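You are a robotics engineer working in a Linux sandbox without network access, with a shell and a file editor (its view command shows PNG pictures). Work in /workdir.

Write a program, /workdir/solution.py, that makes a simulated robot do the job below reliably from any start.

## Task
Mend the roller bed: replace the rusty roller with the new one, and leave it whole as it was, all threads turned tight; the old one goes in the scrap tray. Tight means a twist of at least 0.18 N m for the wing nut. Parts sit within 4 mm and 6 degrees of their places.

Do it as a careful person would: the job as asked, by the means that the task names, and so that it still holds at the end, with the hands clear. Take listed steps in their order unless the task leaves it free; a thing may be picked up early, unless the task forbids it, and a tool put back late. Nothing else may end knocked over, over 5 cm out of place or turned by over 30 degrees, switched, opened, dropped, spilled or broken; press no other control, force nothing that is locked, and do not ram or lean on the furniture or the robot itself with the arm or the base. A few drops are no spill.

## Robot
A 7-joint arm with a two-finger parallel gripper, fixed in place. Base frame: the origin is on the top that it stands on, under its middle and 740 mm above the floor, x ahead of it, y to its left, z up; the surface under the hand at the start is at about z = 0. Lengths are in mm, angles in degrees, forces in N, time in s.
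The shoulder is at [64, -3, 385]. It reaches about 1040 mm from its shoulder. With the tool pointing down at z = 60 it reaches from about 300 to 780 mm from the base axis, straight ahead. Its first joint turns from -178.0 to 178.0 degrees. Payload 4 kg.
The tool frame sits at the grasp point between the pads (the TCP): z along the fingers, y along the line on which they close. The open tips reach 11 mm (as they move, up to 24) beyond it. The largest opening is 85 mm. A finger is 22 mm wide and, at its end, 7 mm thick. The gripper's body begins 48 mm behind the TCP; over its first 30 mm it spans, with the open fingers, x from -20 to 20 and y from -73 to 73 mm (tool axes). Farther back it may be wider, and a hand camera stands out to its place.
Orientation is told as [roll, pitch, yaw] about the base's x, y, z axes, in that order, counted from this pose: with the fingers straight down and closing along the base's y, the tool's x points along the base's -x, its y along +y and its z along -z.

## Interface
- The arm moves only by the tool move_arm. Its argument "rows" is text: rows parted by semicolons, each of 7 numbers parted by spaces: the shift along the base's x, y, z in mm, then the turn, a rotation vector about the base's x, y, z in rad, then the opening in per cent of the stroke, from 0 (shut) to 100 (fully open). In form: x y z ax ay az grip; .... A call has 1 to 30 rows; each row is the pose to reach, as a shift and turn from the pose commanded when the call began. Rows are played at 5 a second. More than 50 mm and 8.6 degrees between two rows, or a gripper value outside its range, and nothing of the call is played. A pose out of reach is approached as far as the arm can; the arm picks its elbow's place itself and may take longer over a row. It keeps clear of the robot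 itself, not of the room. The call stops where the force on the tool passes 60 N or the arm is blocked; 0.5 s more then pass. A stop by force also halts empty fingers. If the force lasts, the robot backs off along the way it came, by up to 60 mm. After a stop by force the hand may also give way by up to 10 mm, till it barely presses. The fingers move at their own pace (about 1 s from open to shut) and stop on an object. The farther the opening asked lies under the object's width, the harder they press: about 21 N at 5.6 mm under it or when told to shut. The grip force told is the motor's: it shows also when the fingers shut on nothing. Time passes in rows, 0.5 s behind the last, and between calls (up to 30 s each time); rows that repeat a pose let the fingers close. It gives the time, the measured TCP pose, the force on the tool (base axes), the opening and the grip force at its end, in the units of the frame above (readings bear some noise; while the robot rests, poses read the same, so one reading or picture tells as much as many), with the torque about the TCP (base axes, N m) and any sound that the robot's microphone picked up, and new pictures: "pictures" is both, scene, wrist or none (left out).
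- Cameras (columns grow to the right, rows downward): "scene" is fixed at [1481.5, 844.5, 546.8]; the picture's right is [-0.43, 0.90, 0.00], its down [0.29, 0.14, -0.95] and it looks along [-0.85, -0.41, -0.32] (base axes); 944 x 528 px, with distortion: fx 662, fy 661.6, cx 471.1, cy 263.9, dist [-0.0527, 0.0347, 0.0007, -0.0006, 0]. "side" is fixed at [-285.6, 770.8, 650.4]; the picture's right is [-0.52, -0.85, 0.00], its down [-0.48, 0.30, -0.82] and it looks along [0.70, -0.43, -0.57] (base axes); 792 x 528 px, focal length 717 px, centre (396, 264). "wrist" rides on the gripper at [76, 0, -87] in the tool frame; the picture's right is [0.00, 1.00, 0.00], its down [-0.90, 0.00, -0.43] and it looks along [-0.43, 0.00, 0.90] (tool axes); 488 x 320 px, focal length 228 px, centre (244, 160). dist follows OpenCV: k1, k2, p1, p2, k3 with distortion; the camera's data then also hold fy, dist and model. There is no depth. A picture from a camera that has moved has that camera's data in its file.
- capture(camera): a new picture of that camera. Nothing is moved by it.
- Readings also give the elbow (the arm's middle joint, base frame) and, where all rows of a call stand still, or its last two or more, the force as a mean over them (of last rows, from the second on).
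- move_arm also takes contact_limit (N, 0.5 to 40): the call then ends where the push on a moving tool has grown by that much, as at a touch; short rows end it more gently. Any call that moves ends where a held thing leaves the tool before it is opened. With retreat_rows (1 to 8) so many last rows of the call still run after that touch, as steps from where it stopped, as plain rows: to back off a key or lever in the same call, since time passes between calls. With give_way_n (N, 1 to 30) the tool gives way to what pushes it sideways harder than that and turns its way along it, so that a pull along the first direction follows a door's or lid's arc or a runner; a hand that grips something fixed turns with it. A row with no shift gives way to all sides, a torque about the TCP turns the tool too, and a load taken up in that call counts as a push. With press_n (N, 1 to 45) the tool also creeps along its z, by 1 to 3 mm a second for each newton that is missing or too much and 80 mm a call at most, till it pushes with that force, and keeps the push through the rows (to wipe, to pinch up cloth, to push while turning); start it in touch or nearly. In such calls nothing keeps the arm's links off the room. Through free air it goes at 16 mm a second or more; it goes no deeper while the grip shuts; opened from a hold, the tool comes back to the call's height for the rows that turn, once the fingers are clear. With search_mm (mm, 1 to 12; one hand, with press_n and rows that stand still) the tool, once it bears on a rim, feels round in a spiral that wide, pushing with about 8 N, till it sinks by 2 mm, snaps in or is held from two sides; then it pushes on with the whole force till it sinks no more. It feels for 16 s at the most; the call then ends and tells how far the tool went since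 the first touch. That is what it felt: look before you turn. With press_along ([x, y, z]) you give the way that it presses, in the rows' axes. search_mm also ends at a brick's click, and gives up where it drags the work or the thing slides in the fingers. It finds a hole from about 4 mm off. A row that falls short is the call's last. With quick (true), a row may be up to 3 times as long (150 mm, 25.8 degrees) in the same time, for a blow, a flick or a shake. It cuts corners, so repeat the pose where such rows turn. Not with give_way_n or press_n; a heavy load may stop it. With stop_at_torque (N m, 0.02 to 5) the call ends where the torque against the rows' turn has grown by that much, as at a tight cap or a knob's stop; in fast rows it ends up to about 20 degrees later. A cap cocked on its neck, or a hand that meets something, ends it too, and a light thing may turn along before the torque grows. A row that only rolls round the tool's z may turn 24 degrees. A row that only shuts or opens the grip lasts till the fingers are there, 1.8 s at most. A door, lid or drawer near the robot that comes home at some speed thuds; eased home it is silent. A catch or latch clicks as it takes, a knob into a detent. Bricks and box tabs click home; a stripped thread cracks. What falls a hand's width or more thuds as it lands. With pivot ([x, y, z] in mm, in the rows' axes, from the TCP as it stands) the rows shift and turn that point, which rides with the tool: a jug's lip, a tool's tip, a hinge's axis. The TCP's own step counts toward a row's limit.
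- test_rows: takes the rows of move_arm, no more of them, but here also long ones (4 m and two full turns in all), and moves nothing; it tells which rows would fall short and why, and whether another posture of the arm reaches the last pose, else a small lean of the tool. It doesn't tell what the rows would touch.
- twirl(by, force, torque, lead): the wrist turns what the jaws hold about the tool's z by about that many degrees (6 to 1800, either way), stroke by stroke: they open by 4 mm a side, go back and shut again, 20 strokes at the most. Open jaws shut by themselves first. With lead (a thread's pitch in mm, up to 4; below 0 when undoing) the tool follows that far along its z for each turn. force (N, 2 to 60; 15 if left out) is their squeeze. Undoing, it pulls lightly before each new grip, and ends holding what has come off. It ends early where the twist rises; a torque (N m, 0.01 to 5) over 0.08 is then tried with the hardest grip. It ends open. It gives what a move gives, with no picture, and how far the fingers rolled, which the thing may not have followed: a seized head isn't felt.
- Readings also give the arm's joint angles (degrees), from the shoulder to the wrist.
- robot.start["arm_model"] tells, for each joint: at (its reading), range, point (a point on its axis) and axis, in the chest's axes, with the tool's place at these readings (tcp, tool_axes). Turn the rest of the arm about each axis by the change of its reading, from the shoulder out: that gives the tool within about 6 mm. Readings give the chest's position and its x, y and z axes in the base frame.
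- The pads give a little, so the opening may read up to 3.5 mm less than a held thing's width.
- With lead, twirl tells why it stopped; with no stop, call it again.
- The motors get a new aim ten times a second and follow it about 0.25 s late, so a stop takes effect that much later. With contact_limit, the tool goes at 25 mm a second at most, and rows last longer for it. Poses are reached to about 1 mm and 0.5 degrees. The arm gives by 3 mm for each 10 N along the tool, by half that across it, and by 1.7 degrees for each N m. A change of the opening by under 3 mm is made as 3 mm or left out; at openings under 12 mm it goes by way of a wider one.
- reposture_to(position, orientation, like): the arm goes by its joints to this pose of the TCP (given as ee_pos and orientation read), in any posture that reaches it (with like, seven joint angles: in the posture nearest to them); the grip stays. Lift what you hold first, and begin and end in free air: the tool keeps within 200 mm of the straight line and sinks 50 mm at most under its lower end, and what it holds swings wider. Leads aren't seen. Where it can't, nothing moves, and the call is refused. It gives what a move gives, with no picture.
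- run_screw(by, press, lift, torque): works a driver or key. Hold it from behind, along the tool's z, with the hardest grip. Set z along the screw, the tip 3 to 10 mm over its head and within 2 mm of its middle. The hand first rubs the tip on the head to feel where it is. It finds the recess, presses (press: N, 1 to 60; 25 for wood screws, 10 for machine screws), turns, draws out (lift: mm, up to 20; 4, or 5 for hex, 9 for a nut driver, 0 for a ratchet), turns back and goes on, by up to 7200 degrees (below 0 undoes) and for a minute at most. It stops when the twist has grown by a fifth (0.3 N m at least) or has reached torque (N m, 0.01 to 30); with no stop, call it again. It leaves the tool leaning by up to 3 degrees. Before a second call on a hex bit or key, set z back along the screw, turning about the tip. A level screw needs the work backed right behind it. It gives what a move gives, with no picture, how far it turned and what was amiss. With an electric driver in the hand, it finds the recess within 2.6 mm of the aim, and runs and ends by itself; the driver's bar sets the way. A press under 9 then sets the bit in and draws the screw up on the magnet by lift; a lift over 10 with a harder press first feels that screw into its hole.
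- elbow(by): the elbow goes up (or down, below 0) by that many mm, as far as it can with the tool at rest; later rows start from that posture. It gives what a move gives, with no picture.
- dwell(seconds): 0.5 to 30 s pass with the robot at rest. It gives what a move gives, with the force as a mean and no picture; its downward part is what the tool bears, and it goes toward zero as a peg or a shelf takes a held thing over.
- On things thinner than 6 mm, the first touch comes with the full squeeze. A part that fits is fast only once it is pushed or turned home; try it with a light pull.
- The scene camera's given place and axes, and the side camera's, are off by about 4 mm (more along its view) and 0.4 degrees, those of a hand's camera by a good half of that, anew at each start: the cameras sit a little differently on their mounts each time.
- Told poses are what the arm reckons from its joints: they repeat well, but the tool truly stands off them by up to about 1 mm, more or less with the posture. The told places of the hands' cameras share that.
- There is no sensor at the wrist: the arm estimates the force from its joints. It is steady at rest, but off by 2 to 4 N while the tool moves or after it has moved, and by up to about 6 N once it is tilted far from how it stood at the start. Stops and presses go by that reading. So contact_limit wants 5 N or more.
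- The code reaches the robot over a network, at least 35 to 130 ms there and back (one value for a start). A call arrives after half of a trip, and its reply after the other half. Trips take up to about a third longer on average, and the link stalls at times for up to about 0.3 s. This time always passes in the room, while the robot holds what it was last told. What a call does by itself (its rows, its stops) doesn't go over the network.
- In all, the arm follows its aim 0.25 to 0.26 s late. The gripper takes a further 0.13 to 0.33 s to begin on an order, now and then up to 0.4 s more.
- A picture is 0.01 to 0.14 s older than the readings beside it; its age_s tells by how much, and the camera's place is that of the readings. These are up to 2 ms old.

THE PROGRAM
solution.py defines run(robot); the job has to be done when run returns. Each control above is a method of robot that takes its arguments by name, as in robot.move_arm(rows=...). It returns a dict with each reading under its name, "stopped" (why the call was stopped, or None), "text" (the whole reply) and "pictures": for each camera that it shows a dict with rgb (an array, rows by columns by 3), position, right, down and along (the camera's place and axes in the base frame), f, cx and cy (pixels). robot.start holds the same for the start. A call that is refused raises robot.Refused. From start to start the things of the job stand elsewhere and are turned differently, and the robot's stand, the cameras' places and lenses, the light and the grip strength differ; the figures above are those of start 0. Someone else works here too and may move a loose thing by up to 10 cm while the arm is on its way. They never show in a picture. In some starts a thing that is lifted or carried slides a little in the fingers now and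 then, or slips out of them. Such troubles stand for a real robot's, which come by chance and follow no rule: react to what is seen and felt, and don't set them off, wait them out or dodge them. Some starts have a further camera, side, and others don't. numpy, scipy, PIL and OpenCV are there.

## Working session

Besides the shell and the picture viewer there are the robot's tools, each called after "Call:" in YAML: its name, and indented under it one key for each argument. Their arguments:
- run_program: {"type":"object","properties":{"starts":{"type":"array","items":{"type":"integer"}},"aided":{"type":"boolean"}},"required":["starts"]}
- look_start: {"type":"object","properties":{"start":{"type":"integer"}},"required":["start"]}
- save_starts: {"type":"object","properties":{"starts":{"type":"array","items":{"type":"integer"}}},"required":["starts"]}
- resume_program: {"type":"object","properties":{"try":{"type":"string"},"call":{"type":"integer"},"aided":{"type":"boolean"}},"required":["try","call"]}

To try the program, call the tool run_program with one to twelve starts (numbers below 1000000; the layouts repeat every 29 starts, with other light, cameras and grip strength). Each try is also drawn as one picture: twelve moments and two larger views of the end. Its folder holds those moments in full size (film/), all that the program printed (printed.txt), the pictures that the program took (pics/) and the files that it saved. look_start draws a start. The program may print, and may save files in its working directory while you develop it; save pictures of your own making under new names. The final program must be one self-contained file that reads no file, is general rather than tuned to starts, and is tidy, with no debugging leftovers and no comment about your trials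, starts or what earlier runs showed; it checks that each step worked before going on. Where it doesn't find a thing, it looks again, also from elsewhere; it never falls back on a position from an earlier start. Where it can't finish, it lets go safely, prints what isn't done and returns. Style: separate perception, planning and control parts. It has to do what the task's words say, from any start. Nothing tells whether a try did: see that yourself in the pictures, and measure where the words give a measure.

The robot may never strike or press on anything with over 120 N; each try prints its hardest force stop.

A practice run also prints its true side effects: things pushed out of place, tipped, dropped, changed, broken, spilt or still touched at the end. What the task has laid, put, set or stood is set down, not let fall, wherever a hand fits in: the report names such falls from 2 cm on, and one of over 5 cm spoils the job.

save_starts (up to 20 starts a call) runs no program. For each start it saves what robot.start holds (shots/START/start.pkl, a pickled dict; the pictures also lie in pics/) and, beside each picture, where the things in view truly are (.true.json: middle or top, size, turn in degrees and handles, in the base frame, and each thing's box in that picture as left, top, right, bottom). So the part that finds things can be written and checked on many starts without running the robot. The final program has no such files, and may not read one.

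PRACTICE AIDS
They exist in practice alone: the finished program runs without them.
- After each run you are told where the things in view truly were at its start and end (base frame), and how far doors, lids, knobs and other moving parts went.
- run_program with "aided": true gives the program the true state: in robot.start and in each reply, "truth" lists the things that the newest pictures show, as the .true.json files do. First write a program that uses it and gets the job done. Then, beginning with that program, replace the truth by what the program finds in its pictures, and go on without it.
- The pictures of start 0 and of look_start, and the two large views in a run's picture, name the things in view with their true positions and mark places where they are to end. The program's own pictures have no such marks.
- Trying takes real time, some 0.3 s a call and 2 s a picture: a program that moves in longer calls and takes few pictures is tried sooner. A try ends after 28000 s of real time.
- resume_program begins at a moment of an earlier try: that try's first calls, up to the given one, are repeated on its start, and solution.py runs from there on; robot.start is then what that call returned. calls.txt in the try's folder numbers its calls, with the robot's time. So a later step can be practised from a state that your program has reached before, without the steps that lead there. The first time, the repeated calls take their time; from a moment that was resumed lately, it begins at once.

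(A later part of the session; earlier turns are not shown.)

Call:
run_program:
  starts: [236,237,214,238,242,243,244,245,246,248,249,252]
  aided: true

```text
start 236: the program ran to its end; ended at 965 s after 535 calls; force stops 0; side effects: none; picture: runs/066_start236/film.png
truly, at the start (base frame, mm): roller middle [546.0, 380.0, 47.0], turned 180.0 degrees; roller middle [482.0, 380.0, 47.0], turned 180.0 degrees; new roller middle [683.0, 360.0, 27.0], turned 180.0 degrees; roller middle [354.0, 380.0, 47.0], turned 180.0 degrees; side guide middle [450.0, 475.0, 68.0], turned -180.0 degrees; side guide middle [450.0, 285.0, 68.0], turned -180.0 degrees; gauge bridge middle [450.0, 380.0, 97.0], turned -180.0 degrees; wing nut middle [450.0, 475.0, 123.0], turned -180.0 degrees; wing nut middle [450.0, 285.0, 123.0], turned -180.0 degrees; rusty roller middle [418.0, 380.0, 47.0], turned 180.0 degrees; bed scrap top [130.0, 292.0, 4.0], turned 151.0 degrees; leaflet middle [533.0, 64.0, 133.0], turned -177.0 degrees
truly, at the end (base frame, mm): roller middle [546.0, 380.0, 47.0], turned 180.0 degrees; roller middle [482.0, 380.0, 47.0], turned 180.0 degrees; new roller middle [418.0, 381.0, 47.0], turned -180.0 degrees; roller middle [354.0, 380.0, 47.0], turned 180.0 degrees; side guide middle [451.0, 476.0, 68.0], turned 180.0 degrees; side guide middle [451.0, 285.0, 68.0], turned 180.0 degrees; gauge bridge middle [451.0, 380.0, 97.0], turned 180.0 degrees; wing nut middle [450.0, 475.0, 123.0], turned -58.0 degrees; wing nut middle [450.0, 285.0, 123.0], turned -85.0 degrees; rusty roller middle [126.0, 313.0, 23.0], turned 151.0 degrees; bed scrap top [130.0, 292.0, 4.0], turned 151.0 degrees; scrap tray middle [130.0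, 292.0, 20.0], turned 151.0 degrees; leaflet middle [533.0, 64.0, 133.0], turned -177.0 degrees
The roller bed is mended.
back #533 calls 536 t 965.4

start 237: the program ran to its end; ended at 1082 s after 600 calls; force stops 0; side effects: none; picture: runs/066_start237/film.png
truly, at the start (base frame, mm): roller middle [271.0, 371.0, 47.0], turned 45.0 degrees; roller middle [317.0, 416.0, 47.0], turned 45.0 degrees; new roller middle [161.0, 288.0, 27.0], turned 45.0 degrees; roller middle [407.0, 506.0, 47.0], turned 45.0 degrees; side guide middle [407.0, 371.0, 68.0], turned 45.0 degrees; side guide middle [272.0, 506.0, 68.0], turned 45.0 degrees; gauge bridge middle [339.0, 438.0, 97.0], turned 45.0 degrees; wing nut middle [407.0, 371.0, 123.0], turned 45.0 degrees; wing nut middle [272.0, 506.0, 123.0], turned 45.0 degrees; rusty roller middle [362.0, 461.0, 47.0], turned 45.0 degrees; bed scrap top [498.0, 649.0, 4.0], turned 44.0 degrees; leaflet middle [142.0, 677.0, 133.0], turned 52.0 degrees
truly, at the end (base frame, mm): roller middle [271.0, 371.0, 47.0], turned 45.0 degrees; roller middle [317.0, 416.0, 47.0], turned 45.0 degrees; new roller middle [363.0, 461.0, 47.0], turned 45.0 degrees; roller middle [407.0, 506.0, 47.0], turned 45.0 degrees; side guide middle [407.0, 371.0, 68.0], turned 45.0 degrees; side guide middle [272.0, 507.0, 68.0], turned 45.0 degrees; gauge bridge middle [339.0, 438.0, 97.0], turned 45.0 degrees; wing nut middle [407.0, 371.0, 123.0], turned -97.0 degrees; wing nut middle [272.0, 506.0, 123.0], turned 110.0 degrees; rusty roller middle [500.0, 649.0, 23.0], turned 43.0 degrees; bed scrap top [498.0, 649.0, 4.0], turned 44.0 degrees; leaflet middle [142.0, 677.0, 133.0], turned 52.0 degrees; scrap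 tray middle [498.0, 649.0, 20.0], turned 44.0 degrees
The roller bed is mended.
back #346; locate bridge #347; get_free bridge #356; back #367; locate bridge #369; back #598 calls 601 t 1082.2

start 214: the program ran to its end; ended at 1293 s after 687 calls; force stops 0; side effects: none; picture: runs/066_start214/film.png
truly, at the start (base frame, mm): roller middle [307.0, 335.0, 47.0], turned 45.0 degrees; roller middle [352.0, 380.0, 47.0], turned 45.0 degrees; new roller middle [196.0, 253.0, 27.0], turned 45.0 degrees; roller middle [443.0, 471.0, 47.0], turned 45.0 degrees; side guide middle [442.0, 336.0, 68.0], turned 45.0 degrees; side guide middle [308.0, 470.0, 68.0], turned 45.0 degrees; gauge bridge middle [375.0, 403.0, 97.0], turned 45.0 degrees; wing nut middle [442.0, 336.0, 123.0], turned 45.0 degrees; wing nut middle [307.0, 470.0, 123.0], turned 45.0 degrees; rusty roller middle [397.0, 426.0, 47.0], turned 45.0 degrees; bed scrap top [590.0, 699.0, 4.0], turned 26.0 degrees
truly, at the end (base frame, mm): roller middle [307.0, 336.0, 47.0], turned 45.0 degrees; roller middle [352.0, 380.0, 47.0], turned 45.0 degrees; new roller middle [398.0, 426.0, 47.0], turned 45.0 degrees; roller middle [443.0, 472.0, 47.0], turned 45.0 degrees; side guide middle [443.0, 337.0, 68.0], turned -135.0 degrees; side guide middle [308.0, 471.0, 68.0], turned 45.0 degrees; gauge bridge middle [376.0, 403.0, 97.0], turned 45.0 degrees; wing nut middle [442.0, 336.0, 123.0], turned -92.0 degrees; wing nut middle [307.0, 470.0, 123.0], turned 93.0 degrees; rusty roller middle [596.0, 704.0, 23.0], turned 29.0 degrees; bed scrap top [593.0, 702.0, 4.0], turned 28.0 degrees; leaflet middle [57.0, 528.0, 133.0], turned 50.0 degrees; scrap tray middle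 [593.0, 702.0, 20.0], turned 28.0 degrees
The roller bed is mended.
DROP side guide i #352 z166; back #352; locate side guide #354; stand_up side guide #363; get_free side guide #363; back #376; locate side guide #378; stand_up side guide #387; locate side guide #415; DROP bridge is no #463 z163; back #463; locate bridge #465; back #685 calls 688 t 1293.3

start 238: the program ran to its end; ended at 962 s after 528 calls; force stops 0; side effects: none; picture: runs/066_start238/film.png
truly, at the start (base frame, mm): roller middle [236.0, 335.0, 47.0], turned 45.0 degrees; roller middle [281.0, 380.0, 47.0], turned 45.0 degrees; new roller middle [125.0, 253.0, 27.0], turned 45.0 degrees; roller middle [372.0, 471.0, 47.0], turned 45.0 degrees; side guide middle [371.0, 336.0, 68.0], turned 45.0 degrees; side guide middle [237.0, 470.0, 68.0], turned 45.0 degrees; gauge bridge middle [304.0, 403.0, 97.0], turned 45.0 degrees; wing nut middle [371.0, 336.0, 123.0], turned 45.0 degrees; wing nut middle [237.0, 470.0, 123.0], turned 45.0 degrees; rusty roller middle [327.0, 426.0, 47.0], turned 45.0 degrees; bed scrap top [436.0, 699.0, 4.0], turned 33.0 degrees
truly, at the end (base frame, mm): roller middle [236.0, 335.0, 47.0], turned 45.0 degrees; roller middle [281.0, 380.0, 47.0], turned 45.0 degrees; new roller middle [327.0, 425.0, 47.0], turned 45.0 degrees; roller middle [372.0, 471.0, 47.0], turned 45.0 degrees; side guide middle [372.0, 337.0, 68.0], turned 45.0 degrees; side guide middle [237.0, 471.0, 68.0], turned 45.0 degrees; gauge bridge middle [305.0, 404.0, 97.0], turned 45.0 degrees; wing nut middle [371.0, 336.0, 123.0], turned -89.0 degrees; wing nut middle [237.0, 470.0, 123.0], turned 121.0 degrees; rusty roller middle [433.0, 699.0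, 23.0], turned 34.0 degrees; bed scrap top [436.0, 699.0, 4.0], turned 33.0 degrees; leaflet middle [-7.0, 624.0, 133.0], turned 48.0 degrees; scrap tray middle [436.0, 699.0, 20.0], turned 33.0 degrees
The roller bed is mended.
back #526 calls 529 t 962.0

start 242: the program ran to its end; ended at 975 s after 539 calls; force stops 0; side effects: none; picture: runs/066_start242/film.png
truly, at the start (base frame, mm): roller middle [726.0, -188.0, 47.0], turned 135.0 degrees; roller middle [680.0, -143.0, 47.0], turned 135.0 degrees; new roller middle [808.0, -298.0, 27.0], turned 135.0 degrees; roller middle [590.0, -52.0, 47.0], turned 135.0 degrees; side guide middle [725.0, -53.0, 68.0], turned 135.0 degrees; side guide middle [591.0, -187.0, 68.0], turned 135.0 degrees; gauge bridge middle [658.0, -120.0, 97.0], turned 135.0 degrees; wing nut middle [725.0, -53.0, 123.0], turned 135.0 degrees; wing nut middle [591.0, -187.0, 123.0], turned 135.0 degrees; rusty roller middle [635.0, -97.0, 47.0], turned 135.0 degrees; bed scrap top [299.0, 85.0, 4.0], turned 143.0 degrees; leaflet middle [442.0, -287.0, 133.0], turned 142.0 degrees
truly, at the end (base frame, mm): roller middle [726.0, -188.0, 47.0], turned 135.0 degrees; roller middle [680.0, -143.0, 47.0], turned 135.0 degrees; new roller middle [636.0, -97.0, 47.0], turned -45.0 degrees; roller middle [590.0, -52.0, 47.0], turned 135.0 degrees; side guide middle [726.0, -52.0, 68.0], turned 135.0 degrees; side guide middle [592.0, -188.0, 68.0], turned 135.0 degrees; gauge bridge middle [659.0, -120.0, 97.0], turned 135.0 degrees; wing nut middle [725.0, -53.0, 123.0], turned -131.0 degrees; wing nut middle [591.0, -187.0, 123.0], turned -152.0 degrees; rusty roller middle [300.0, 85.0, 23.0],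 turned 143.0 degrees; bed scrap top [299.0, 85.0, 4.0], turned 143.0 degrees; leaflet middle [442.0, -287.0, 133.0], turned 142.0 degrees
The roller bed is mended.
back #537 calls 540 t 974.7

start 243: the program ran to its end; ended at 975 s after 539 calls; force stops 0; side effects: none; picture: runs/066_start243/film.png
truly, at the start (base frame, mm): roller middle [307.0, 335.0, 47.0], turned 45.0 degrees; roller middle [352.0, 380.0, 47.0], turned 45.0 degrees; new roller middle [196.0, 253.0, 27.0], turned 45.0 degrees; roller middle [443.0, 471.0, 47.0], turned 45.0 degrees; side guide middle [442.0, 336.0, 68.0], turned 45.0 degrees; side guide middle [308.0, 470.0, 68.0], turned 45.0 degrees; gauge bridge middle [375.0, 403.0, 97.0], turned 45.0 degrees; wing nut middle [442.0, 336.0, 123.0], turned 45.0 degrees; wing nut middle [308.0, 470.0, 123.0], turned 45.0 degrees; rusty roller middle [397.0, 426.0, 47.0], turned 45.0 degrees; bed scrap top [590.0, 699.0, 4.0], turned 26.0 degrees
truly, at the end (base frame, mm): roller middle [307.0, 335.0, 47.0], turned 45.0 degrees; roller middle [352.0, 380.0, 47.0], turned 45.0 degrees; new roller middle [397.0, 427.0, 47.0], turned 45.0 degrees; roller middle [443.0, 471.0, 47.0], turned 45.0 degrees; side guide middle [443.0, 337.0, 68.0], turned 45.0 degrees; side guide middle [308.0, 471.0, 68.0], turned 45.0 degrees; gauge bridge middle [376.0, 403.0, 97.0], turned 45.0 degrees; wing nut middle [442.0, 336.0, 123.0], turned -92.0 degrees; wing nut middle [308.0, 470.0, 123.0], turned 98.0 degrees; rusty roller middle [611.0, 703.0, 23.0], turned 27.0 degrees; bed scrap top [589.0, 699.0, 4.0], turned 26.0 degrees; leaflet middle [57.0, 528.0, 133.0], turned 50.0 degrees; scrap tray middle [589.0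, 699.0, 20.0], turned 26.0 degrees
The roller bed is mended.
back #537 calls 540 t 975.0

start 244: the program ran to its end; ended at 997 s after 557 calls; force stops 0; side effects: none; picture: runs/066_start244/film.png
truly, at the start (base frame, mm): roller middle [454.0, 70.0, 47.0], turned 0.0 degrees; roller middle [518.0, 70.0, 47.0], turned 0.0 degrees; new roller middle [374.0, 157.0, 19.0], turned 15.0 degrees; roller middle [646.0, 70.0, 47.0], turned 0.0 degrees; side guide middle [550.0, -25.0, 68.0], turned 0.0 degrees; side guide middle [550.0, 165.0, 68.0], turned 0.0 degrees; gauge bridge middle [550.0, 70.0, 97.0], turned 0.0 degrees; wing nut middle [550.0, -25.0, 123.0], turned 0.0 degrees; wing nut middle [550.0, 165.0, 123.0], turned 0.0 degrees; rusty roller middle [582.0, 70.0, 47.0], turned 0.0 degrees; bed scrap top [796.0, 95.0, 4.0], turned -1.0 degrees
truly, at the end (base frame, mm): roller middle [454.0, 70.0, 47.0], turned 0.0 degrees; roller middle [518.0, 70.0, 47.0], turned 0.0 degrees; new roller middle [582.0, 70.0, 47.0], turned 0.0 degrees; roller middle [646.0, 70.0, 47.0], turned 0.0 degrees; side guide middle [551.0, -25.0, 68.0], turned 0.0 degrees; side guide middle [551.0, 165.0, 68.0], turned 0.0 degrees; gauge bridge middle [551.0, 70.0, 97.0], turned 0.0 degrees; wing nut middle [550.0, -25.0, 123.0], turned 31.0 degrees; wing nut middle [550.0, 165.0, 123.0], turned 63.0 degrees; rusty roller middle [796.0, 95.0, 23.0], turned -1.0 degrees; bed scrap top [796.0, 95.0, 4.0], turned -1.0 degrees; leaflet middle [635.0, 392.0, 133.0], turned 7.0 degrees; scrap tray middle [796.0, 95.0, 20.0], turned -1.0 degrees
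The roller bed is mended.
back #316; locate side guide #317; back #555 calls 558 t 996.5

start 245: the program ran to its end; ended at 1045 s after 544 calls; force stops 0; side effects: none; picture: runs/066_start245/film.png
truly, at the start (base frame, mm): roller middle [229.0, -342.0, 47.0], turned -45.0 degrees; roller middle [274.0, -387.0, 47.0], turned -45.0 degrees; new roller middle [147.0, -232.0, 27.0], turned -45.0 degrees; roller middle [365.0, -478.0, 47.0], turned -45.0 degrees; side guide middle [230.0, -477.0, 68.0], turned -45.0 degrees; side guide middle [364.0, -343.0, 68.0], turned -45.0 degrees; gauge bridge middle [297.0, -410.0, 97.0], turned -45.0 degrees; wing nut middle [230.0, -477.0, 123.0], turned -45.0 degrees; wing nut middle [364.0, -343.0, 123.0], turned -45.0 degrees; rusty roller middle [320.0, -433.0, 47.0], turned -45.0 degrees; bed scrap top [565.0, -712.0, 4.0], turned -13.0 degrees; leaflet middle [488.0, -144.0, 133.0], turned -30.0 degrees
truly, at the end (base frame, mm): roller middle [229.0, -342.0, 47.0], turned -45.0 degrees; roller middle [274.0, -387.0, 47.0], turned -45.0 degrees; new roller middle [320.0, -434.0, 47.0], turned 135.0 degrees; roller middle [365.0, -478.0, 47.0], turned -45.0 degrees; side guide middle [230.0, -479.0, 68.0], turned -45.0 degrees; side guide middle [364.0, -344.0, 68.0], turned -45.0 degrees; gauge bridge middle [297.0, -411.0, 97.0], turned -45.0 degrees; wing nut middle [230.0, -477.0, 123.0], turned 160.0 degrees; wing nut middle [364.0, -343.0, 123.0], turned -5.0 degrees; rusty roller middle [579.0, -708.0, 23.0], turned 167.0 degrees; bed scrap top [565.0, -712.0, 4.0], turned -13.0 degrees
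The roller bed is mended.
DROP side guide i #299 z160; back #299; locate side guide #301; back #542 calls 545 t 1044.7

start 246: the program ran to its end; ended at 1023 s after 576 calls; force stops 0; side effects: none; picture: runs/066_start246/film.png
truly, at the start (base frame, mm): roller middle [236.0, 335.0, 47.0], turned 45.0 degrees; roller middle [281.0, 380.0, 47.0], turned 45.0 degrees; new roller middle [126.0, 253.0, 27.0], turned 45.0 degrees; roller middle [372.0, 471.0, 47.0], turned 45.0 degrees; side guide middle [371.0, 336.0, 68.0], turned 45.0 degrees; side guide middle [237.0, 470.0, 68.0], turned 45.0 degrees; gauge bridge middle [304.0, 403.0, 97.0], turned 45.0 degrees; wing nut middle [371.0, 336.0, 123.0], turned 45.0 degrees; wing nut middle [237.0, 470.0, 123.0], turned 45.0 degrees; rusty roller middle [327.0, 426.0, 47.0], turned 45.0 degrees; bed scrap top [496.0, 731.0, 4.0], turned 72.0 degrees
truly, at the end (base frame, mm): roller middle [236.0, 335.0, 47.0], turned 45.0 degrees; roller middle [281.0, 380.0, 47.0], turned 45.0 degrees; new roller middle [326.0, 426.0, 47.0], turned 45.0 degrees; roller middle [372.0, 471.0, 47.0], turned 45.0 degrees; side guide middle [371.0, 337.0, 68.0], turned 45.0 degrees; side guide middle [237.0, 471.0, 68.0], turned 45.0 degrees; gauge bridge middle [304.0, 404.0, 97.0], turned 45.0 degrees; wing nut middle [371.0, 336.0, 123.0], turned -83.0 degrees; wing nut middle [237.0, 470.0, 123.0], turned 108.0 degrees; rusty roller middle [495.0, 728.0, 23.0], turned 73.0 degrees; bed scrap top [496.0, 731.0, 4.0], turned 72.0 degrees; leaflet middle [-3.0, 588.0, 133.0], turned 47.0 degrees; scrap tray middle [496.0, 731.0, 20.0], turned 72.0 degrees
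The roller bed is mended.
back #271; locate rusty roller #272; back #307; locate side guide #308; back #574 calls 577 t 1023.3

start 248: the program ran to its end; ended at 964 s after 540 calls; force stops 0; side effects: none; picture: runs/066_start248/film.png
truly, at the start (base frame, mm): roller middle [655.0, -117.0, 47.0], turned 135.0 degrees; roller middle [610.0, -72.0, 47.0], turned 135.0 degrees; new roller middle [737.0, -228.0, 27.0], turned 135.0 degrees; roller middle [519.0, 18.0, 47.0], turned 135.0 degrees; side guide middle [654.0, 18.0, 68.0], turned 135.0 degrees; side guide middle [520.0, -117.0, 68.0], turned 135.0 degrees; gauge bridge middle [587.0, -49.0, 97.0], turned 135.0 degrees; wing nut middle [654.0, 18.0, 123.0], turned 135.0 degrees; wing nut middle [520.0, -117.0, 123.0], turned 135.0 degrees; rusty roller middle [564.0, -27.0, 47.0], turned 135.0 degrees; bed scrap top [340.0, 127.0, 4.0], turned 124.0 degrees; scrap tray middle [340.0, 127.0, 20.0], turned 124.0 degrees
truly, at the end (base frame, mm): roller middle [655.0, -117.0, 47.0], turned 135.0 degrees; roller middle [610.0, -72.0, 47.0], turned 135.0 degrees; new roller middle [565.0, -26.0, 47.0], turned 135.0 degrees; roller middle [519.0, 18.0, 47.0], turned 135.0 degrees; side guide middle [655.0, 17.0, 68.0], turned 135.0 degrees; side guide middle [521.0, -117.0, 68.0], turned 135.0 degrees; gauge bridge middle [588.0, -50.0, 97.0], turned 135.0 degrees; wing nut middle [654.0, 18.0, 123.0], turned -138.0 degrees; wing nut middle [520.0, -117.0, 123.0], turned 34.0 degrees; rusty roller middle [339.0, 129.0, 23.0], turned 124.0 degrees; bed scrap top [340.0, 127.0, 4.0], turned 124.0 degrees; leaflet middle [432.0, -291.0, 133.0], turned 144.0 degrees;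 scrap tray middle [340.0, 127.0, 20.0], turned 124.0 degrees
The roller bed is mended.
back #538 calls 541 t 964.3

start 249: the program ran to its end; ended at 1019 s after 550 calls; force stops 0; side effects: none; picture: runs/066_start249/film.png
truly, at the start (base frame, mm): roller middle [330.0, 404.0, 47.0], turned 90.0 degrees; roller middle [330.0, 468.0, 47.0], turned 90.0 degrees; new roller middle [310.0, 267.0, 27.0], turned 90.0 degrees; roller middle [330.0, 596.0, 47.0], turned 90.0 degrees; side guide middle [425.0, 500.0, 68.0], turned 90.0 degrees; side guide middle [235.0, 500.0, 68.0], turned 90.0 degrees; gauge bridge middle [330.0, 500.0, 97.0], turned 90.0 degrees; wing nut middle [425.0, 500.0, 123.0], turned 90.0 degrees; wing nut middle [235.0, 500.0, 123.0], turned 90.0 degrees; rusty roller middle [330.0, 532.0, 47.0], turned 90.0 degrees; bed scrap top [174.0, 823.0, 4.0], turned 86.0 degrees; leaflet middle [-2.0, 454.0, 133.0], turned 93.0 degrees
truly, at the end (base frame, mm): roller middle [330.0, 404.0, 47.0], turned 90.0 degrees; roller middle [330.0, 468.0, 47.0], turned 90.0 degrees; new roller middle [331.0, 533.0, 47.0], turned 90.0 degrees; roller middle [330.0, 596.0, 47.0], turned 90.0 degrees; side guide middle [425.0, 501.0, 68.0], turned 90.0 degrees; side guide middle [235.0, 501.0, 68.0], turned 90.0 degrees; gauge bridge middle [331.0, 500.0, 97.0], turned 90.0 degrees; wing nut middle [425.0, 500.0, 123.0], turned -102.0 degrees; wing nut middle [235.0, 500.0, 123.0], turned 121.0 degrees; rusty roller middle [174.0, 803.0, 23.0], turned -93.0 degrees; bed scrap top [174.0, 823.0, 4.0], turned 86.0 degrees; leaflet middle [-2.0, 454.0, 133.0], turned 93.0 degrees; scrap tray middle [174.0, 823.0, 20.0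], turned 86.0 degrees
The roller bed is mended.
back #267; locate rusty roller #268; back #446; locate wing nut #447; back #548 calls 551 t 1018.9

start 252: the program ran to its end; ended at 1064 s after 563 calls; force stops 0; side effects: none; picture: runs/066_start252/film.png
truly, at the start (base frame, mm): roller middle [236.0, 335.0, 47.0], turned 45.0 degrees; roller middle [281.0, 380.0, 47.0], turned 45.0 degrees; new roller middle [197.0, 253.0, 22.0], turned 54.0 degrees; roller middle [372.0, 471.0, 47.0], turned 45.0 degrees; side guide middle [371.0, 336.0, 68.0], turned 45.0 degrees; side guide middle [237.0, 470.0, 68.0], turned 45.0 degrees; gauge bridge middle [304.0, 403.0, 97.0], turned 45.0 degrees; wing nut middle [371.0, 336.0, 123.0], turned 45.0 degrees; wing nut middle [237.0, 470.0, 123.0], turned 45.0 degrees; rusty roller middle [327.0, 426.0, 47.0], turned 45.0 degrees; bed scrap top [488.0, 729.0, 4.0], turned 63.0 degrees
truly, at the end (base frame, mm): roller middle [236.0, 335.0, 47.0], turned 45.0 degrees; roller middle [281.0, 380.0, 47.0], turned 45.0 degrees; new roller middle [328.0, 426.0, 47.0], turned 45.0 degrees; roller middle [372.0, 471.0, 47.0], turned 45.0 degrees; side guide middle [372.0, 336.0, 68.0], turned 45.0 degrees; side guide middle [238.0, 471.0, 68.0], turned 45.0 degrees; gauge bridge middle [303.0, 404.0, 97.0], turned 45.0 degrees; wing nut middle [371.0, 336.0, 123.0], turned 107.0 degrees; wing nut middle [237.0, 470.0, 123.0], turned 120.0 degrees; rusty roller middle [496.0, 746.0, 23.0], turned 64.0 degrees; bed scrap top [488.0, 729.0, 4.0], turned 63.0 degrees; leaflet middle [66.0, 647.0, 133.0], turned 50.0 degrees; scrap tray middle [488.0, 729.0, 20.0], turned 63.0 degrees
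The roller bed is mended.
locate scrap tray #255; back #299; locate side guide #300; back #561 calls 564 t 1063.7
```

```bash
cd /workdir && grep -n "#3[4-7][0-9]" runs/066_start237/log.txt | cut -c1-230 | head -60
```

```text
157:    still_there #346 False q0.02 [-11.9 316.6   0. ][  0.    0.  157.8] ERR [13.1 70.6 -0. ] yaw -3.2 tilt 0
160:> back_off  #346
161:> locate bridge #347
163:> fit bridge #356
164:  > take bridge #356
165:    > get_free bridge #356
166:      still_there #360 True q1.00 [-24.4 246.   -0.3][  0.    0.  161.2] ERR [ 0.6  0.  -0.3] yaw 0.2 tilt 0
167:      still_there #363 True q1.00 [-24.5 246.3  -0.3][  0.    0.  161.2] ERR [ 0.5  0.3 -0.3] yaw 0.2 tilt 0
168:      #367 t664 [-58.3 343.2  28.8] F [-2.0, 1.5, -1.8] Tz 0.03 w 33.1 stopped in row 1: the force on the tool changed by as much as was asked; the commanded pose now lies on the ro 
172:> back_off  #367
173:> locate bridge #369
```

```bash
cd /workdir && grep -n "#3[5-9][0-9]\|#4[0-2][0-9]" runs/066_start214/log.txt | cut -c1-230 | head -70
```

```text
154:      inspect #351 True q0.97 [ 0.4  0.3 29.9][-0.2  0.2  0. ] ERR [-0.8  0.5 -0.1] yaw 0.3 tilt 0
155:  > insert  #351
156:    #352 t686 [511.3 549.5 165.7] F [-1.8, 4.2, 0.5] Tz -0.02 w 0.0 stopped in row 4: the held thing left the tool; the commanded pose is now the measured one 
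159:> back_off  #352
160:> locate side guide #354
162:> stand_up side guide #363
163:  > take side guide #363
164:    > get_free side guide #363
165:      still_there #367 True q1.00 [533.9 574.5   0.1][  0.    0.  -48.3] ERR [-0.1  2.5  0.1] yaw -0.3 tilt 90
166:      still_there #370 True q0.98 [533.6 574.2   0.1][  0.    0.  -48.3] ERR [-0.4  2.2  0.1] yaw -0.3 tilt 90
167:      #374 t731 [484.2 585.7  32.3] F [-1.2, 2.9, 2.7] Tz -0.04 w 28.8 stopped in row 2: the force on the tool changed by as much as was asked; the commanded pose now lies on the ro 
168:      #375 t733 [483.9 585.3  32.4] F [0.3, 2.8, 1.8] Tz 0.0 w 28.4 stopped in row 1: the force on the tool changed by as much as was asked; the commanded pose now lies on the ro 
169:      #376 t734 [483.9 585.4  32.5] F [0.5, 5.1, 0.9] Tz -0.04 w 28.4 stopped in row 1: the force on the tool changed by as much as was asked; the commanded pose now lies on the ro 
173:> back_off  #376
174:> locate side guide #378
176:> stand_up side guide #387
177:  > take side guide #387
178:    still_there #391 True q1.00 [497.7 576.   -0. ][  0.    0.  -47.8] ERR [-0.3  2.  -0. ] yaw 0.2 tilt 90
179:    still_there #394 True q1.00 [497.6 576.   -0.1][  0.    0.  -47.9] ERR [-0.4  2.  -0.1] yaw 0.1 tilt 90
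180:    inspect #396 False q0.00 [-7.2 -0.5 40.3][ -15.7    0.  -179.3] ERR [-1.4  1.  -0.1] yaw 0.1 tilt 90
181:    > lift  #396
182:      inspect #398 False q0.00 [-7.2 -0.5 40.3][ -15.7    0.  -179.3] ERR [-0.9  1.1 -0.3] yaw 0.2 tilt 90
183:  #412 t797 [335.3 398.1  98.4] F [-1.4, 0.7, 0.9] Tz -0.26 w 28.1 stopped in row 2: the force on the tool changed by as much as was asked; the commanded pose now lies on the ro 
184:  > locate side guide #415
```

```bash
cd /workdir && sed -n 155,185p runs/066_start237/log.txt | cut -c1-330; echo; sed -n 156,200p runs/066_start214/log.txt | cut -c1-330
```

```text
> fit bridge #337
  > take bridge #337
    still_there #346 False q0.02 [-11.9 316.6   0. ][  0.    0.  157.8] ERR [13.1 70.6 -0. ] yaw -3.2 tilt 0
    ! Lost('the bridge is not where it should be')
  ! Lost('the bridge is not where it should be')
> back_off  #346
> locate bridge #347
  =  [-24.4 245.   -0.3][  0.    0.  161.2] ERR [ 0.6 -1.  -0.3] yaw 0.2 tilt 0
> fit bridge #356
  > take bridge #356
    > get_free bridge #356
      still_there #360 True q1.00 [-24.4 246.   -0.3][  0.    0.  161.2] ERR [ 0.6  0.  -0.3] yaw 0.2 tilt 0
      still_there #363 True q1.00 [-24.5 246.3  -0.3][  0.    0.  161.2] ERR [ 0.5  0.3 -0.3] yaw 0.2 tilt 0
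      #367 t664 [-58.3 343.2  28.8] F [-2.0, 1.5, -1.8] Tz 0.03 w 33.1 stopped in row 1: the force on the tool changed by as much as was asked; the commanded pose now lies on the ro 
      ! Lost('the bridge is not where it should be')
    ! Lost('the bridge is not where it should be')
  ! Lost('the bridge is not where it should be')
> back_off  #367
> locate bridge #369
  =  [  2.4 304.8  -0.7][  0.    0.  149.2] ERR [ 1.4 -1.2 -0.7] yaw 0.2 tilt 0
> fit bridge #386
  > take bridge #386
    still_there #394 True q1.00 [  2.4 305.4  -0.4][  0.    0.  149.2] ERR [ 1.4 -0.6 -0.4] yaw 0.2 tilt 0
    still_there #397 True q1.00 [  2.6 305.6  -0.5][  0.    0.  149.2] ERR [ 1.6 -0.4 -0.5] yaw 0.2 tilt 0
    inspect #399 True q1.00 [-16.    0.4  32.5][ 0.1  0.1 -0.1] ERR [ 1.5 -0.6 -0.6] yaw 0.2 tilt 0
    > lift  #399
      inspect #401 True q1.00 [-16.    0.4  32.7][ 0.1  0.2 -0. ] ERR [ 0.8 -0.9 -0.9] yaw 0.3 tilt 0
  > insert  #401
    inspect #404 True q1.00 [-16.4   0.4  31.8][ 0.1  0.2 -0. ] ERR [ 0.5 -0.7 -0.6] yaw 0.2 tilt 0
    #406 t724 [328.2 448.3 116. ] F [-1.4, 0.6, -0.4] Tz -0.1 w 31.6 stopped in row 2: the force on the tool changed by as much as was asked; the commanded pose now lies on the ro 
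    inspect #407 True q0.88 [-15.9   0.3  34.4][ 0.1 -0.3  0. ] ERR [ 0.9 -0.8 -0.3] yaw 0.1 tilt 0

    #352 t686 [511.3 549.5 165.7] F [-1.8, 4.2, 0.5] Tz -0.02 w 0.0 stopped in row 4: the held thing left the tool; the commanded pose is now the measured one 
    ! Lost('the side guide is not where it should be')
  ! Lost('the side guide is not where it should be')
> back_off  #352
> locate side guide #354
  = TOPPLED [533.9 574.4   0.1][  0.    0.  -48.3] ERR [-0.1  2.4  0.1] yaw -0.3 tilt 90
> stand_up side guide #363
  > take side guide #363
    > get_free side guide #363
      still_there #367 True q1.00 [533.9 574.5   0.1][  0.    0.  -48.3] ERR [-0.1  2.5  0.1] yaw -0.3 tilt 90
      still_there #370 True q0.98 [533.6 574.2   0.1][  0.    0.  -48.3] ERR [-0.4  2.2  0.1] yaw -0.3 tilt 90
      #374 t731 [484.2 585.7  32.3] F [-1.2, 2.9, 2.7] Tz -0.04 w 28.8 stopped in row 2: the force on the tool changed by as much as was asked; the commanded pose now lies on the ro 
      #375 t733 [483.9 585.3  32.4] F [0.3, 2.8, 1.8] Tz 0.0 w 28.4 stopped in row 1: the force on the tool changed by as much as was asked; the commanded pose now lies on the ro 
      #376 t734 [483.9 585.4  32.5] F [0.5, 5.1, 0.9] Tz -0.04 w 28.4 stopped in row 1: the force on the tool changed by as much as was asked; the commanded pose now lies on the ro 
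      ! Lost('the side guide is not where it should be')
    ! Lost('the side guide is not where it should be')
  ! Lost('the side guide is not where it should be')
> back_off  #376
> locate side guide #378
  = TOPPLED [497.9 576.2  -0.1][  0.    0.  -47.8] ERR [-0.1  2.2 -0.1] yaw 0.2 tilt 90
> stand_up side guide #387
  > take side guide #387
    still_there #391 True q1.00 [497.7 576.   -0. ][  0.    0.  -47.8] ERR [-0.3  2.  -0. ] yaw 0.2 tilt 90
    still_there #394 True q1.00 [497.6 576.   -0.1][  0.    0.  -47.9] ERR [-0.4  2.  -0.1] yaw 0.1 tilt 90
    inspect #396 False q0.00 [-7.2 -0.5 40.3][ -15.7    0.  -179.3] ERR [-1.4  1.  -0.1] yaw 0.1 tilt 90
    > lift  #396
      inspect #398 False q0.00 [-7.2 -0.5 40.3][ -15.7    0.  -179.3] ERR [-0.9  1.1 -0.3] yaw 0.2 tilt 90
  #412 t797 [335.3 398.1  98.4] F [-1.4, 0.7, 0.9] Tz -0.26 w 28.1 stopped in row 2: the force on the tool changed by as much as was asked; the commanded pose now lies on the ro 
  > locate side guide #415
    =  [324.6 404.6  65.3][   0.4    0.3 -141.3] ERR [ 0.4  1.7 -0.7] yaw -0.3 tilt 180
> fit side guide #430
  > take side guide #430
    still_there #434 True q0.97 [324.5 404.2  65. ][   0.4    0.3 -141.3] ERR [ 0.4  1.3 -1. ] yaw -0.3 tilt 180
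    still_there #437 True q0.94 [324.4 403.9  64.8][   0.4    0.3 -141.2] ERR [ 0.3  0.9 -1.2] yaw -0.2 tilt 180
    inspect #439 True q0.92 [ 0.   0.1 30. ][  -0.6    0.  -180. ] ERR [ 0.1  1.2 -0.9] yaw -0.3 tilt 180
    > lift  #439
      inspect #441 True q0.93 [-0.  -0.2 29.9][  -0.6    0.  -180. ] ERR [ 0.1  1.1 -1. ] yaw -0.3 tilt 180
  > insert  #441
    inspect #444 True q0.96 [-0.2 -0.1 29.8][  0.5  -0.  180. ] ERR [ 0.1  0.8 -1.3] yaw 0.2 tilt 180
    inspect #447 True q0.84 [ 0.3 -0.  28.2][  4.6   0.  179.9] ERR [0.3 1.5 1. ] yaw 0.1 tilt 180
    > let_go  #447
    = None
  > see_again side guide #449
    = q0.84 [ 0.7 -0.3 -0.3][  0.1  -0.3 180. ] ERR [-0.   1.  -0.7] yaw 0.2 tilt 180
> fit bridge #450
```

```bash
cd /workdir && cat src/40_hand.py
```

```text
# ======================================================================================
# Skills: looking, taking and putting
# ======================================================================================

class Worker:
    """Handles things with the arm, checks each step and keeps the world up to date."""

    TOUCH, PUSH, PULL = 8.0, 12.0, 25.0
    NUDGES = [(0, 0, 0), (0, 0, 0), (0.9, 0, 0), (-0.9, 0, 0), (0, 0.9, 0), (0, -0.9, 0), (0, 0, 0.5), (0, 0, -0.5),
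              (1.8, 0, 0), (-1.8, 0, 0), (0, 1.8, 0), (0, -1.8, 0)]

    def __init__(self, arm, world):
        self.arm, self.world = arm, world
        self.held = self.hold = self.held_width = None

    # ---- moving ----

    @property
    def held_pose(self):
        return level(self.held.kind, self.arm.pose @ self.hold)

    def riding(self):
        """The boxes that move with the tool: of the hand, of the held thing and of the room that it may sag into."""
        sags = () if not self.held else (0,) if self.held.kind.small else (0, SAG)
        return hand_boxes(self.arm.width) + [box for sag in sags
                                             for box in moved(self.held.kind.boxes, self.hold.raised(sag))]

    def take_hold(self, thing, hold):
        """Note that the fingers have shut on a thing, which lies at `hold` in the tool's frame."""
        self.held, self.hold, self.held_width = thing, hold, min(thing.kind.width, self.arm.width)

    def release(self):
        """Note that the held thing is out of the hand, and lies on the bench under it."""
        thing, pose = self.held, self.held_pose
        thing.pose, self.held = Pose.flat(*pose.p[:2], pose.yaw, thing.kind.lying_z), None
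        return thing

    def check_hold(self):
        if self.held and self.arm.width < max(self.held_width - 5, 1.5):
            raise Lost(self.release())

    def travel(self, target):
        for leg in plan_route(self.world, self.held, self.arm.aim, target, self.riding()):
            arrived = self.arm.follow(leg)
            self.check_hold()
            if not arrived:
                raise Blocked("the hand did not get through")
            self.arm.settle()
            if may_flip_wrist(self.arm.aim) and may_flip_wrist(target):
                self.arm.raise_elbow(12)
            elif leans(self.arm.aim):
                self.arm.raise_elbow(35)

    def mend_posture(self):
        """Undo a flip of the wrist, high over all things."""
        arm = self.arm
        if arm.wrist_flipped:
            arm.move(arm.aim.turned("z", arm.joints[6] - np.clip(arm.joints[6], -145, 145)))
            self.travel(within_reach(straightened(arm.aim).at_height(HIGH_UP)))
        if arm.wrist_flipped:
            arm.raise_elbow(35)
            arm.reposture(arm.pose)

    def feel(self, target, force):
        arrived = self.arm.feel(target, force)
        self.check_hold()
        return arrived

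    def back_off(self):
        """Draw the hand back from what it is at; if it is not carrying anything, it opens first."""
        arm = self.arm
        if not self.held and arm.opening == 0:
            arm.set_opening(min(arm.width + 12, Arm.STROKE))
        arm.feel(within_reach(arm.aim.raised(HOVER) if self.held else arm.aim.backed(HOVER)), self.PULL)

    # ---- looking ----

    def look_for(self, thing):
        """A view that heeds what all else that is known hides."""
        view = self.arm.look().behind(self.world.boxes(thing, self.held))
        self.check_hold()
        return view.behind(moved(self.held.kind.boxes, self.held_pose), wholly=True) if self.held else view

    def look_from(self, point, distance, heading, thing):
        """A view of a point from about this distance, or None if the hand cannot get there."""
        tool = plan_look(point, distance, heading, self.riding(), self.world.obstacles(self.held))
        if tool is None:
            return None
        try:
            self.travel(tool)
        except Blocked:
            self.mend_posture()
            return None
        return self.look_for(thing)

    def locate(self, thing):
        """Find a thing that is not where it was: from above that place, from higher up, then from all around."""
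        kind, last, world = thing.kind.upright or thing.kind, thing.pose, self.world
        around = Solids(world.boxes(thing)), Solids(world.boxes(thing, *world.knockable(thing)))
        first, close, spread = (190, 110, 20) if kind is NUT else (280, 190, 60)
        looks = [(last.p * (1, 1, 0), first, 170), (last.p * (1, 1, 0), 330, 300)]
        looks += [(world.bed(offset), first + 30, 220) for offset in grid((0, -260, 260), (-130, 190), [0])]
        if not self.held:
            self.arm.set_opening(Arm.STROKE)
        best = Sighting(FAINT, None, None)
        for point, distance, radius in looks:
            view = self.look_from(point, distance, last.yaw + 90, thing)
            seen = view and search_fallen([view], kind, point, radius, *around)
            if seen and seen.quality > FAINT:
                views = [self.look_from(seen.pose.p, close, seen.pose.yaw + angle, thing) for angle in (90, 30)]
                seen = search_fallen([other for other in views if other] + [view], kind, seen.pose.p, spread, *around)
                best = seen if seen and seen.quality > best.quality else best
            if best.quality > SURE:
                break
        if best.pose is None:
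            raise Trouble(f"the {kind.name} is nowhere to be seen")
        turned = best.kind.symmetric and abs(wrap(best.pose.yaw - last.yaw)) > 90
        thing.kind, thing.pose, thing.lost = best.kind, level(best.kind, best.pose.turned("z", 180 * turned)), False
        if thing.seat and self.in_seat(thing, thing.pose):
            thing.pose = thing.seat

    def locate_displaced(self, thing):
        """Find the long parts whose place a fallen thing has taken. A nut, or what is hidden, waits till its turn."""
        for other in self.world.knockable(thing):
            if not other.kind.small and Solids(thing.kind.boxes).gap(thing.pose, Solids(other.boxes)) < -4:
                with contextlib.suppress(Trouble):
                    self.locate(other)

    @staticmethod
    def in_seat(thing, pose):
        pose = level(thing.kind, pose.turned("z", 180 * (abs(wrap(pose.yaw - thing.seat.yaw)) > 90)))
        return pose.near(thing.seat, 5 if thing.kind.round else 3.5, 4)

    def confirm(self, thing, pose, distance, angle):
        """The exact pose of a thing that lies nearly as expected, or None.

        If a search has found it just where a close look had missed it, that look is a poor one, as in glare.
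        """
        seen = recheck([self.look_for(thing)], thing.kind, pose)
        if seen and seen.near(pose, distance, angle):
            return seen
        found_again, thing.missed_at = thing.missed_at and thing.pose.near(thing.missed_at, 4, 4), thing.pose
        return pose if found_again else None

    def inspect(self):
        """See how the held thing lies in the fingers. False if that is not clear; a Setback if it has tilted far."""
        kind, view = self.held.kind, self.arm.look()
        self.check_hold()
        hold = None if kind.upright else find_in_hand(view, self.arm.pose, kind, self.hold)
        before, self.hold = self.hold, hold or self.hold
        if not kind.small and before.angle(self.hold) > 14:
            raise Setback(f"the {kind.name} has tilted in the fingers")
        return hold is not None

    # ---- taking ----

    def still_there(self, thing, grip, distance):
        """Look at a thing that is about to be taken, and correct the grip if it lies nearly as expected."""
        if thing.seated:
            return True
        seen = self.confirm(thing, grip.pose, distance, 30 if thing.kind.small else 6)
        if seen:
            grip.pose, thing.pose = seen, level(thing.kind, seen)
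        return seen is not None

    def close_on(self, thing, grip):
        """Bring the hand to a grip, making sure that the thing is there, and shut the fingers; returns their width."""
        arm = self.arm
        arm.set_opening(grip.opening)
        self.travel(grip.tool.backed(HOVER))
        if not self.still_there(thing, grip, 7):
            raise Lost(thing)
        thing.tried += (grip.tool,)
        arm.move(grip.tool.backed(HOVER - 10))
        arm.feel(grip.tool, self.PUSH)
        if arm.pose.distance(grip.tool) > 3.5 or not self.still_there(thing, grip, 4):
            raise Lost(thing)
        return arm.set_opening(0)

    def get_free(self, thing):
        """Carry or draw a thing that lies awkwardly into the open, if there is a way; it is then to be found anew."""
        arm, grip = self.arm, plan_any_grip(self.world, thing)
        end = grip and plan_freeing(self.world, thing, grip)
        if end is None:
            return
        if self.close_on(thing, grip) > 2:
            self.take_hold(thing, arm.pose.inverse() @ grip.pose)
            if not can_lift(thing, grip):
                self.feel(arm.aim.raised(3), self.PULL)
                self.feel(end.raised(3), self.PULL)
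            elif self.feel(arm.aim.raised(HOVER), self.PULL):
                self.travel(end.raised(HOVER))
            self.touch_down(arm.aim.at_height(end.p[2]))
            self.release()
        raise Lost(thing)

    def take(self, thing, onward):
        """Grip a thing and lift it clear. `onward(hold)` is the cost of what is to follow."""
        grip = plan_grip(self.world, thing, onward)
        eludes = propped(thing.kind, thing.pose) and len(thing.tried) % 2
        if grip is None or eludes or under_stand(thing.kind, thing.pose):
            self.get_free(thing)
        if grip is None:
            raise Trouble(f"the hand cannot get at the {thing.kind.name}")
        if not -3 < self.close_on(thing, grip) - thing.kind.width < 1.8:
            raise Lost(thing)
        self.take_hold(thing, self.arm.pose.inverse() @ grip.pose)
        self.inspect()
        self.lift()
        thing.tried, thing.missed_at = (), None

    def lift(self):
        thing, start = self.held, self.arm.aim
        height, thing.pose = free_height(self.world, thing, thing.pose), copy.copy(thing.pose)
        for x, y, _ in self.NUDGES:
            if self.feel(start.shifted((x, y, height)), self.PULL):
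                if not self.inspect():
                    self.feel(within_reach(self.arm.aim.raised(15)), self.PULL)
                return
            self.arm.move(self.arm.aim.raised(-2))
        self.arm.feel(start, self.TOUCH)
        self.held = None
        raise Lost(thing)

    # ---- putting ----

    def let_go(self, spare=10.0):
        """Open the fingers a little and draw the hand back; returns the pose in which the thing was left."""
        pose, thing = self.held_pose, self.release()
        self.arm.set_opening(thing.kind.width + spare)
        self.arm.move(within_reach(self.arm.aim.backed(HOVER)))
        return pose

    def hover_over(self, goal, height):
        """Bring the held thing over a goal; returns the pose, alike to the goal, that it is to take, or None."""
        _, pose = plan_setting(self.world, self.held, self.hold, goal)
        if pose:
            self.travel((pose @ self.hold.inverse()).raised(height))
        return pose

    def touch_down(self, tool):
        """Lower the hand to about a pose, till it meets something."""
        for _ in range(3):
            if self.feel(tool.raised(-4), self.TOUCH) or self.arm.pose.p[2] < tool.p[2] + 1.5:
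                return

    def park(self):
        """Set the held thing down on a free place of the bench."""
        thing = self.held
        if thing.parking and Solids(thing.kind.boxes).gap(thing.parking, Solids(self.world.boxes(thing))) < 4:
            thing.parking = None
        for _ in range(4):
            thing.parking = thing.parking or plan_parking(self.world, thing, self.held_pose, [(0, self.hold)])[1]
            if thing.parking is None:
                break
            pose = self.hover_over(thing.parking, HOVER)
            if pose:
                self.inspect()
                tool = pose @ self.hold.inverse()
                self.arm.move(tool.raised(HOVER - 5))
                self.touch_down(tool)
                self.inspect()
                if self.held_pose.p[2] < pose.p[2] + (12 if thing.kind.small else 5):
                    self.let_go()
                    return
                self.feel(tool.raised(HOVER), self.PULL)
                self.world.blocked += moved(thing.kind.boxes, thing.parking)
            thing.parking = None
        raise Trouble(f"the {thing.kind.name} could not be set down")

    def stand_up(self, thing):
        """Take a part that lies on its side, lean the hand and let the part tip onto its foot.

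        If the hold or the room does not allow that, the part is laid down in the open. False if it is the room.
        """
        arm, kind = self.arm, thing.kind
        self.take(thing, lambda hold: tipping_cost(kind, hold))
        well_held = tipping_cost(kind, self.hold) < np.inf
        plan = well_held and plan_tipping(self.world, thing, self.hold)
        if not plan:
            thing.parking = None
            self.park()
            return not well_held
        place, tool = plan
        self.travel(tool.raised(HOVER))
        if kind.small:
            self.feel(tool, self.TOUCH)
        else:
            self.touch_down(tool)
        self.release()
        thing.kind, thing.pose = kind.upright, place
        arm.set_opening(kind.width + 7)
        arm.feel(drawn_back(arm.aim).raised(2), self.PULL)
        arm.feel(within_reach(arm.aim.raised(HOVER)), self.PULL)
        self.locate(thing)
        return True

    def insert(self):
        """Lower the held part into its seat on the bed and let it go there."""
        thing = self.held
        height = above = free_height(self.world, thing, thing.seat)
        pose = self.hover_over(thing.seat, height + SAG + 3)
        if pose is None:
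            thing.parking = None
            raise Setback(f"the {thing.kind.name} cannot be fitted as it is held")
        self.inspect()
        first_hold = self.hold
        for x, y, yaw in self.NUDGES:
            tool = (pose @ Pose.flat(x, y, yaw)) @ self.hold.inverse()
            self.feel(tool.raised(above), self.PULL)
            self.feel(tool.raised(-4), self.PUSH)
            self.inspect()
            above = self.held_pose.p[2] - pose.p[2]
            if above < 2.5:
                thing.pose = self.let_go()
                return
            above += 4
            self.feel(self.arm.aim.raised(4), self.PULL)
            self.inspect()
            if self.hold.angle(first_hold) > 8:     # one end has caught; it needs a new grip
                break
        self.feel(self.arm.aim.raised(max(height - above - HOVER, 0) + SAG), self.PULL)
        raise Setback(f"the {thing.kind.name} does not go into its seat")

    def see_again(self, thing):
        """Where a thing that has just been let go is seen to lie."""
        pose, quality = fit_edges([self.arm.look()], thing.kind.outline, thing.pose, (4, 4, 4, 0, 2, 2))
        if quality < 0.55:
            raise Lost(thing)
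        return pose
```

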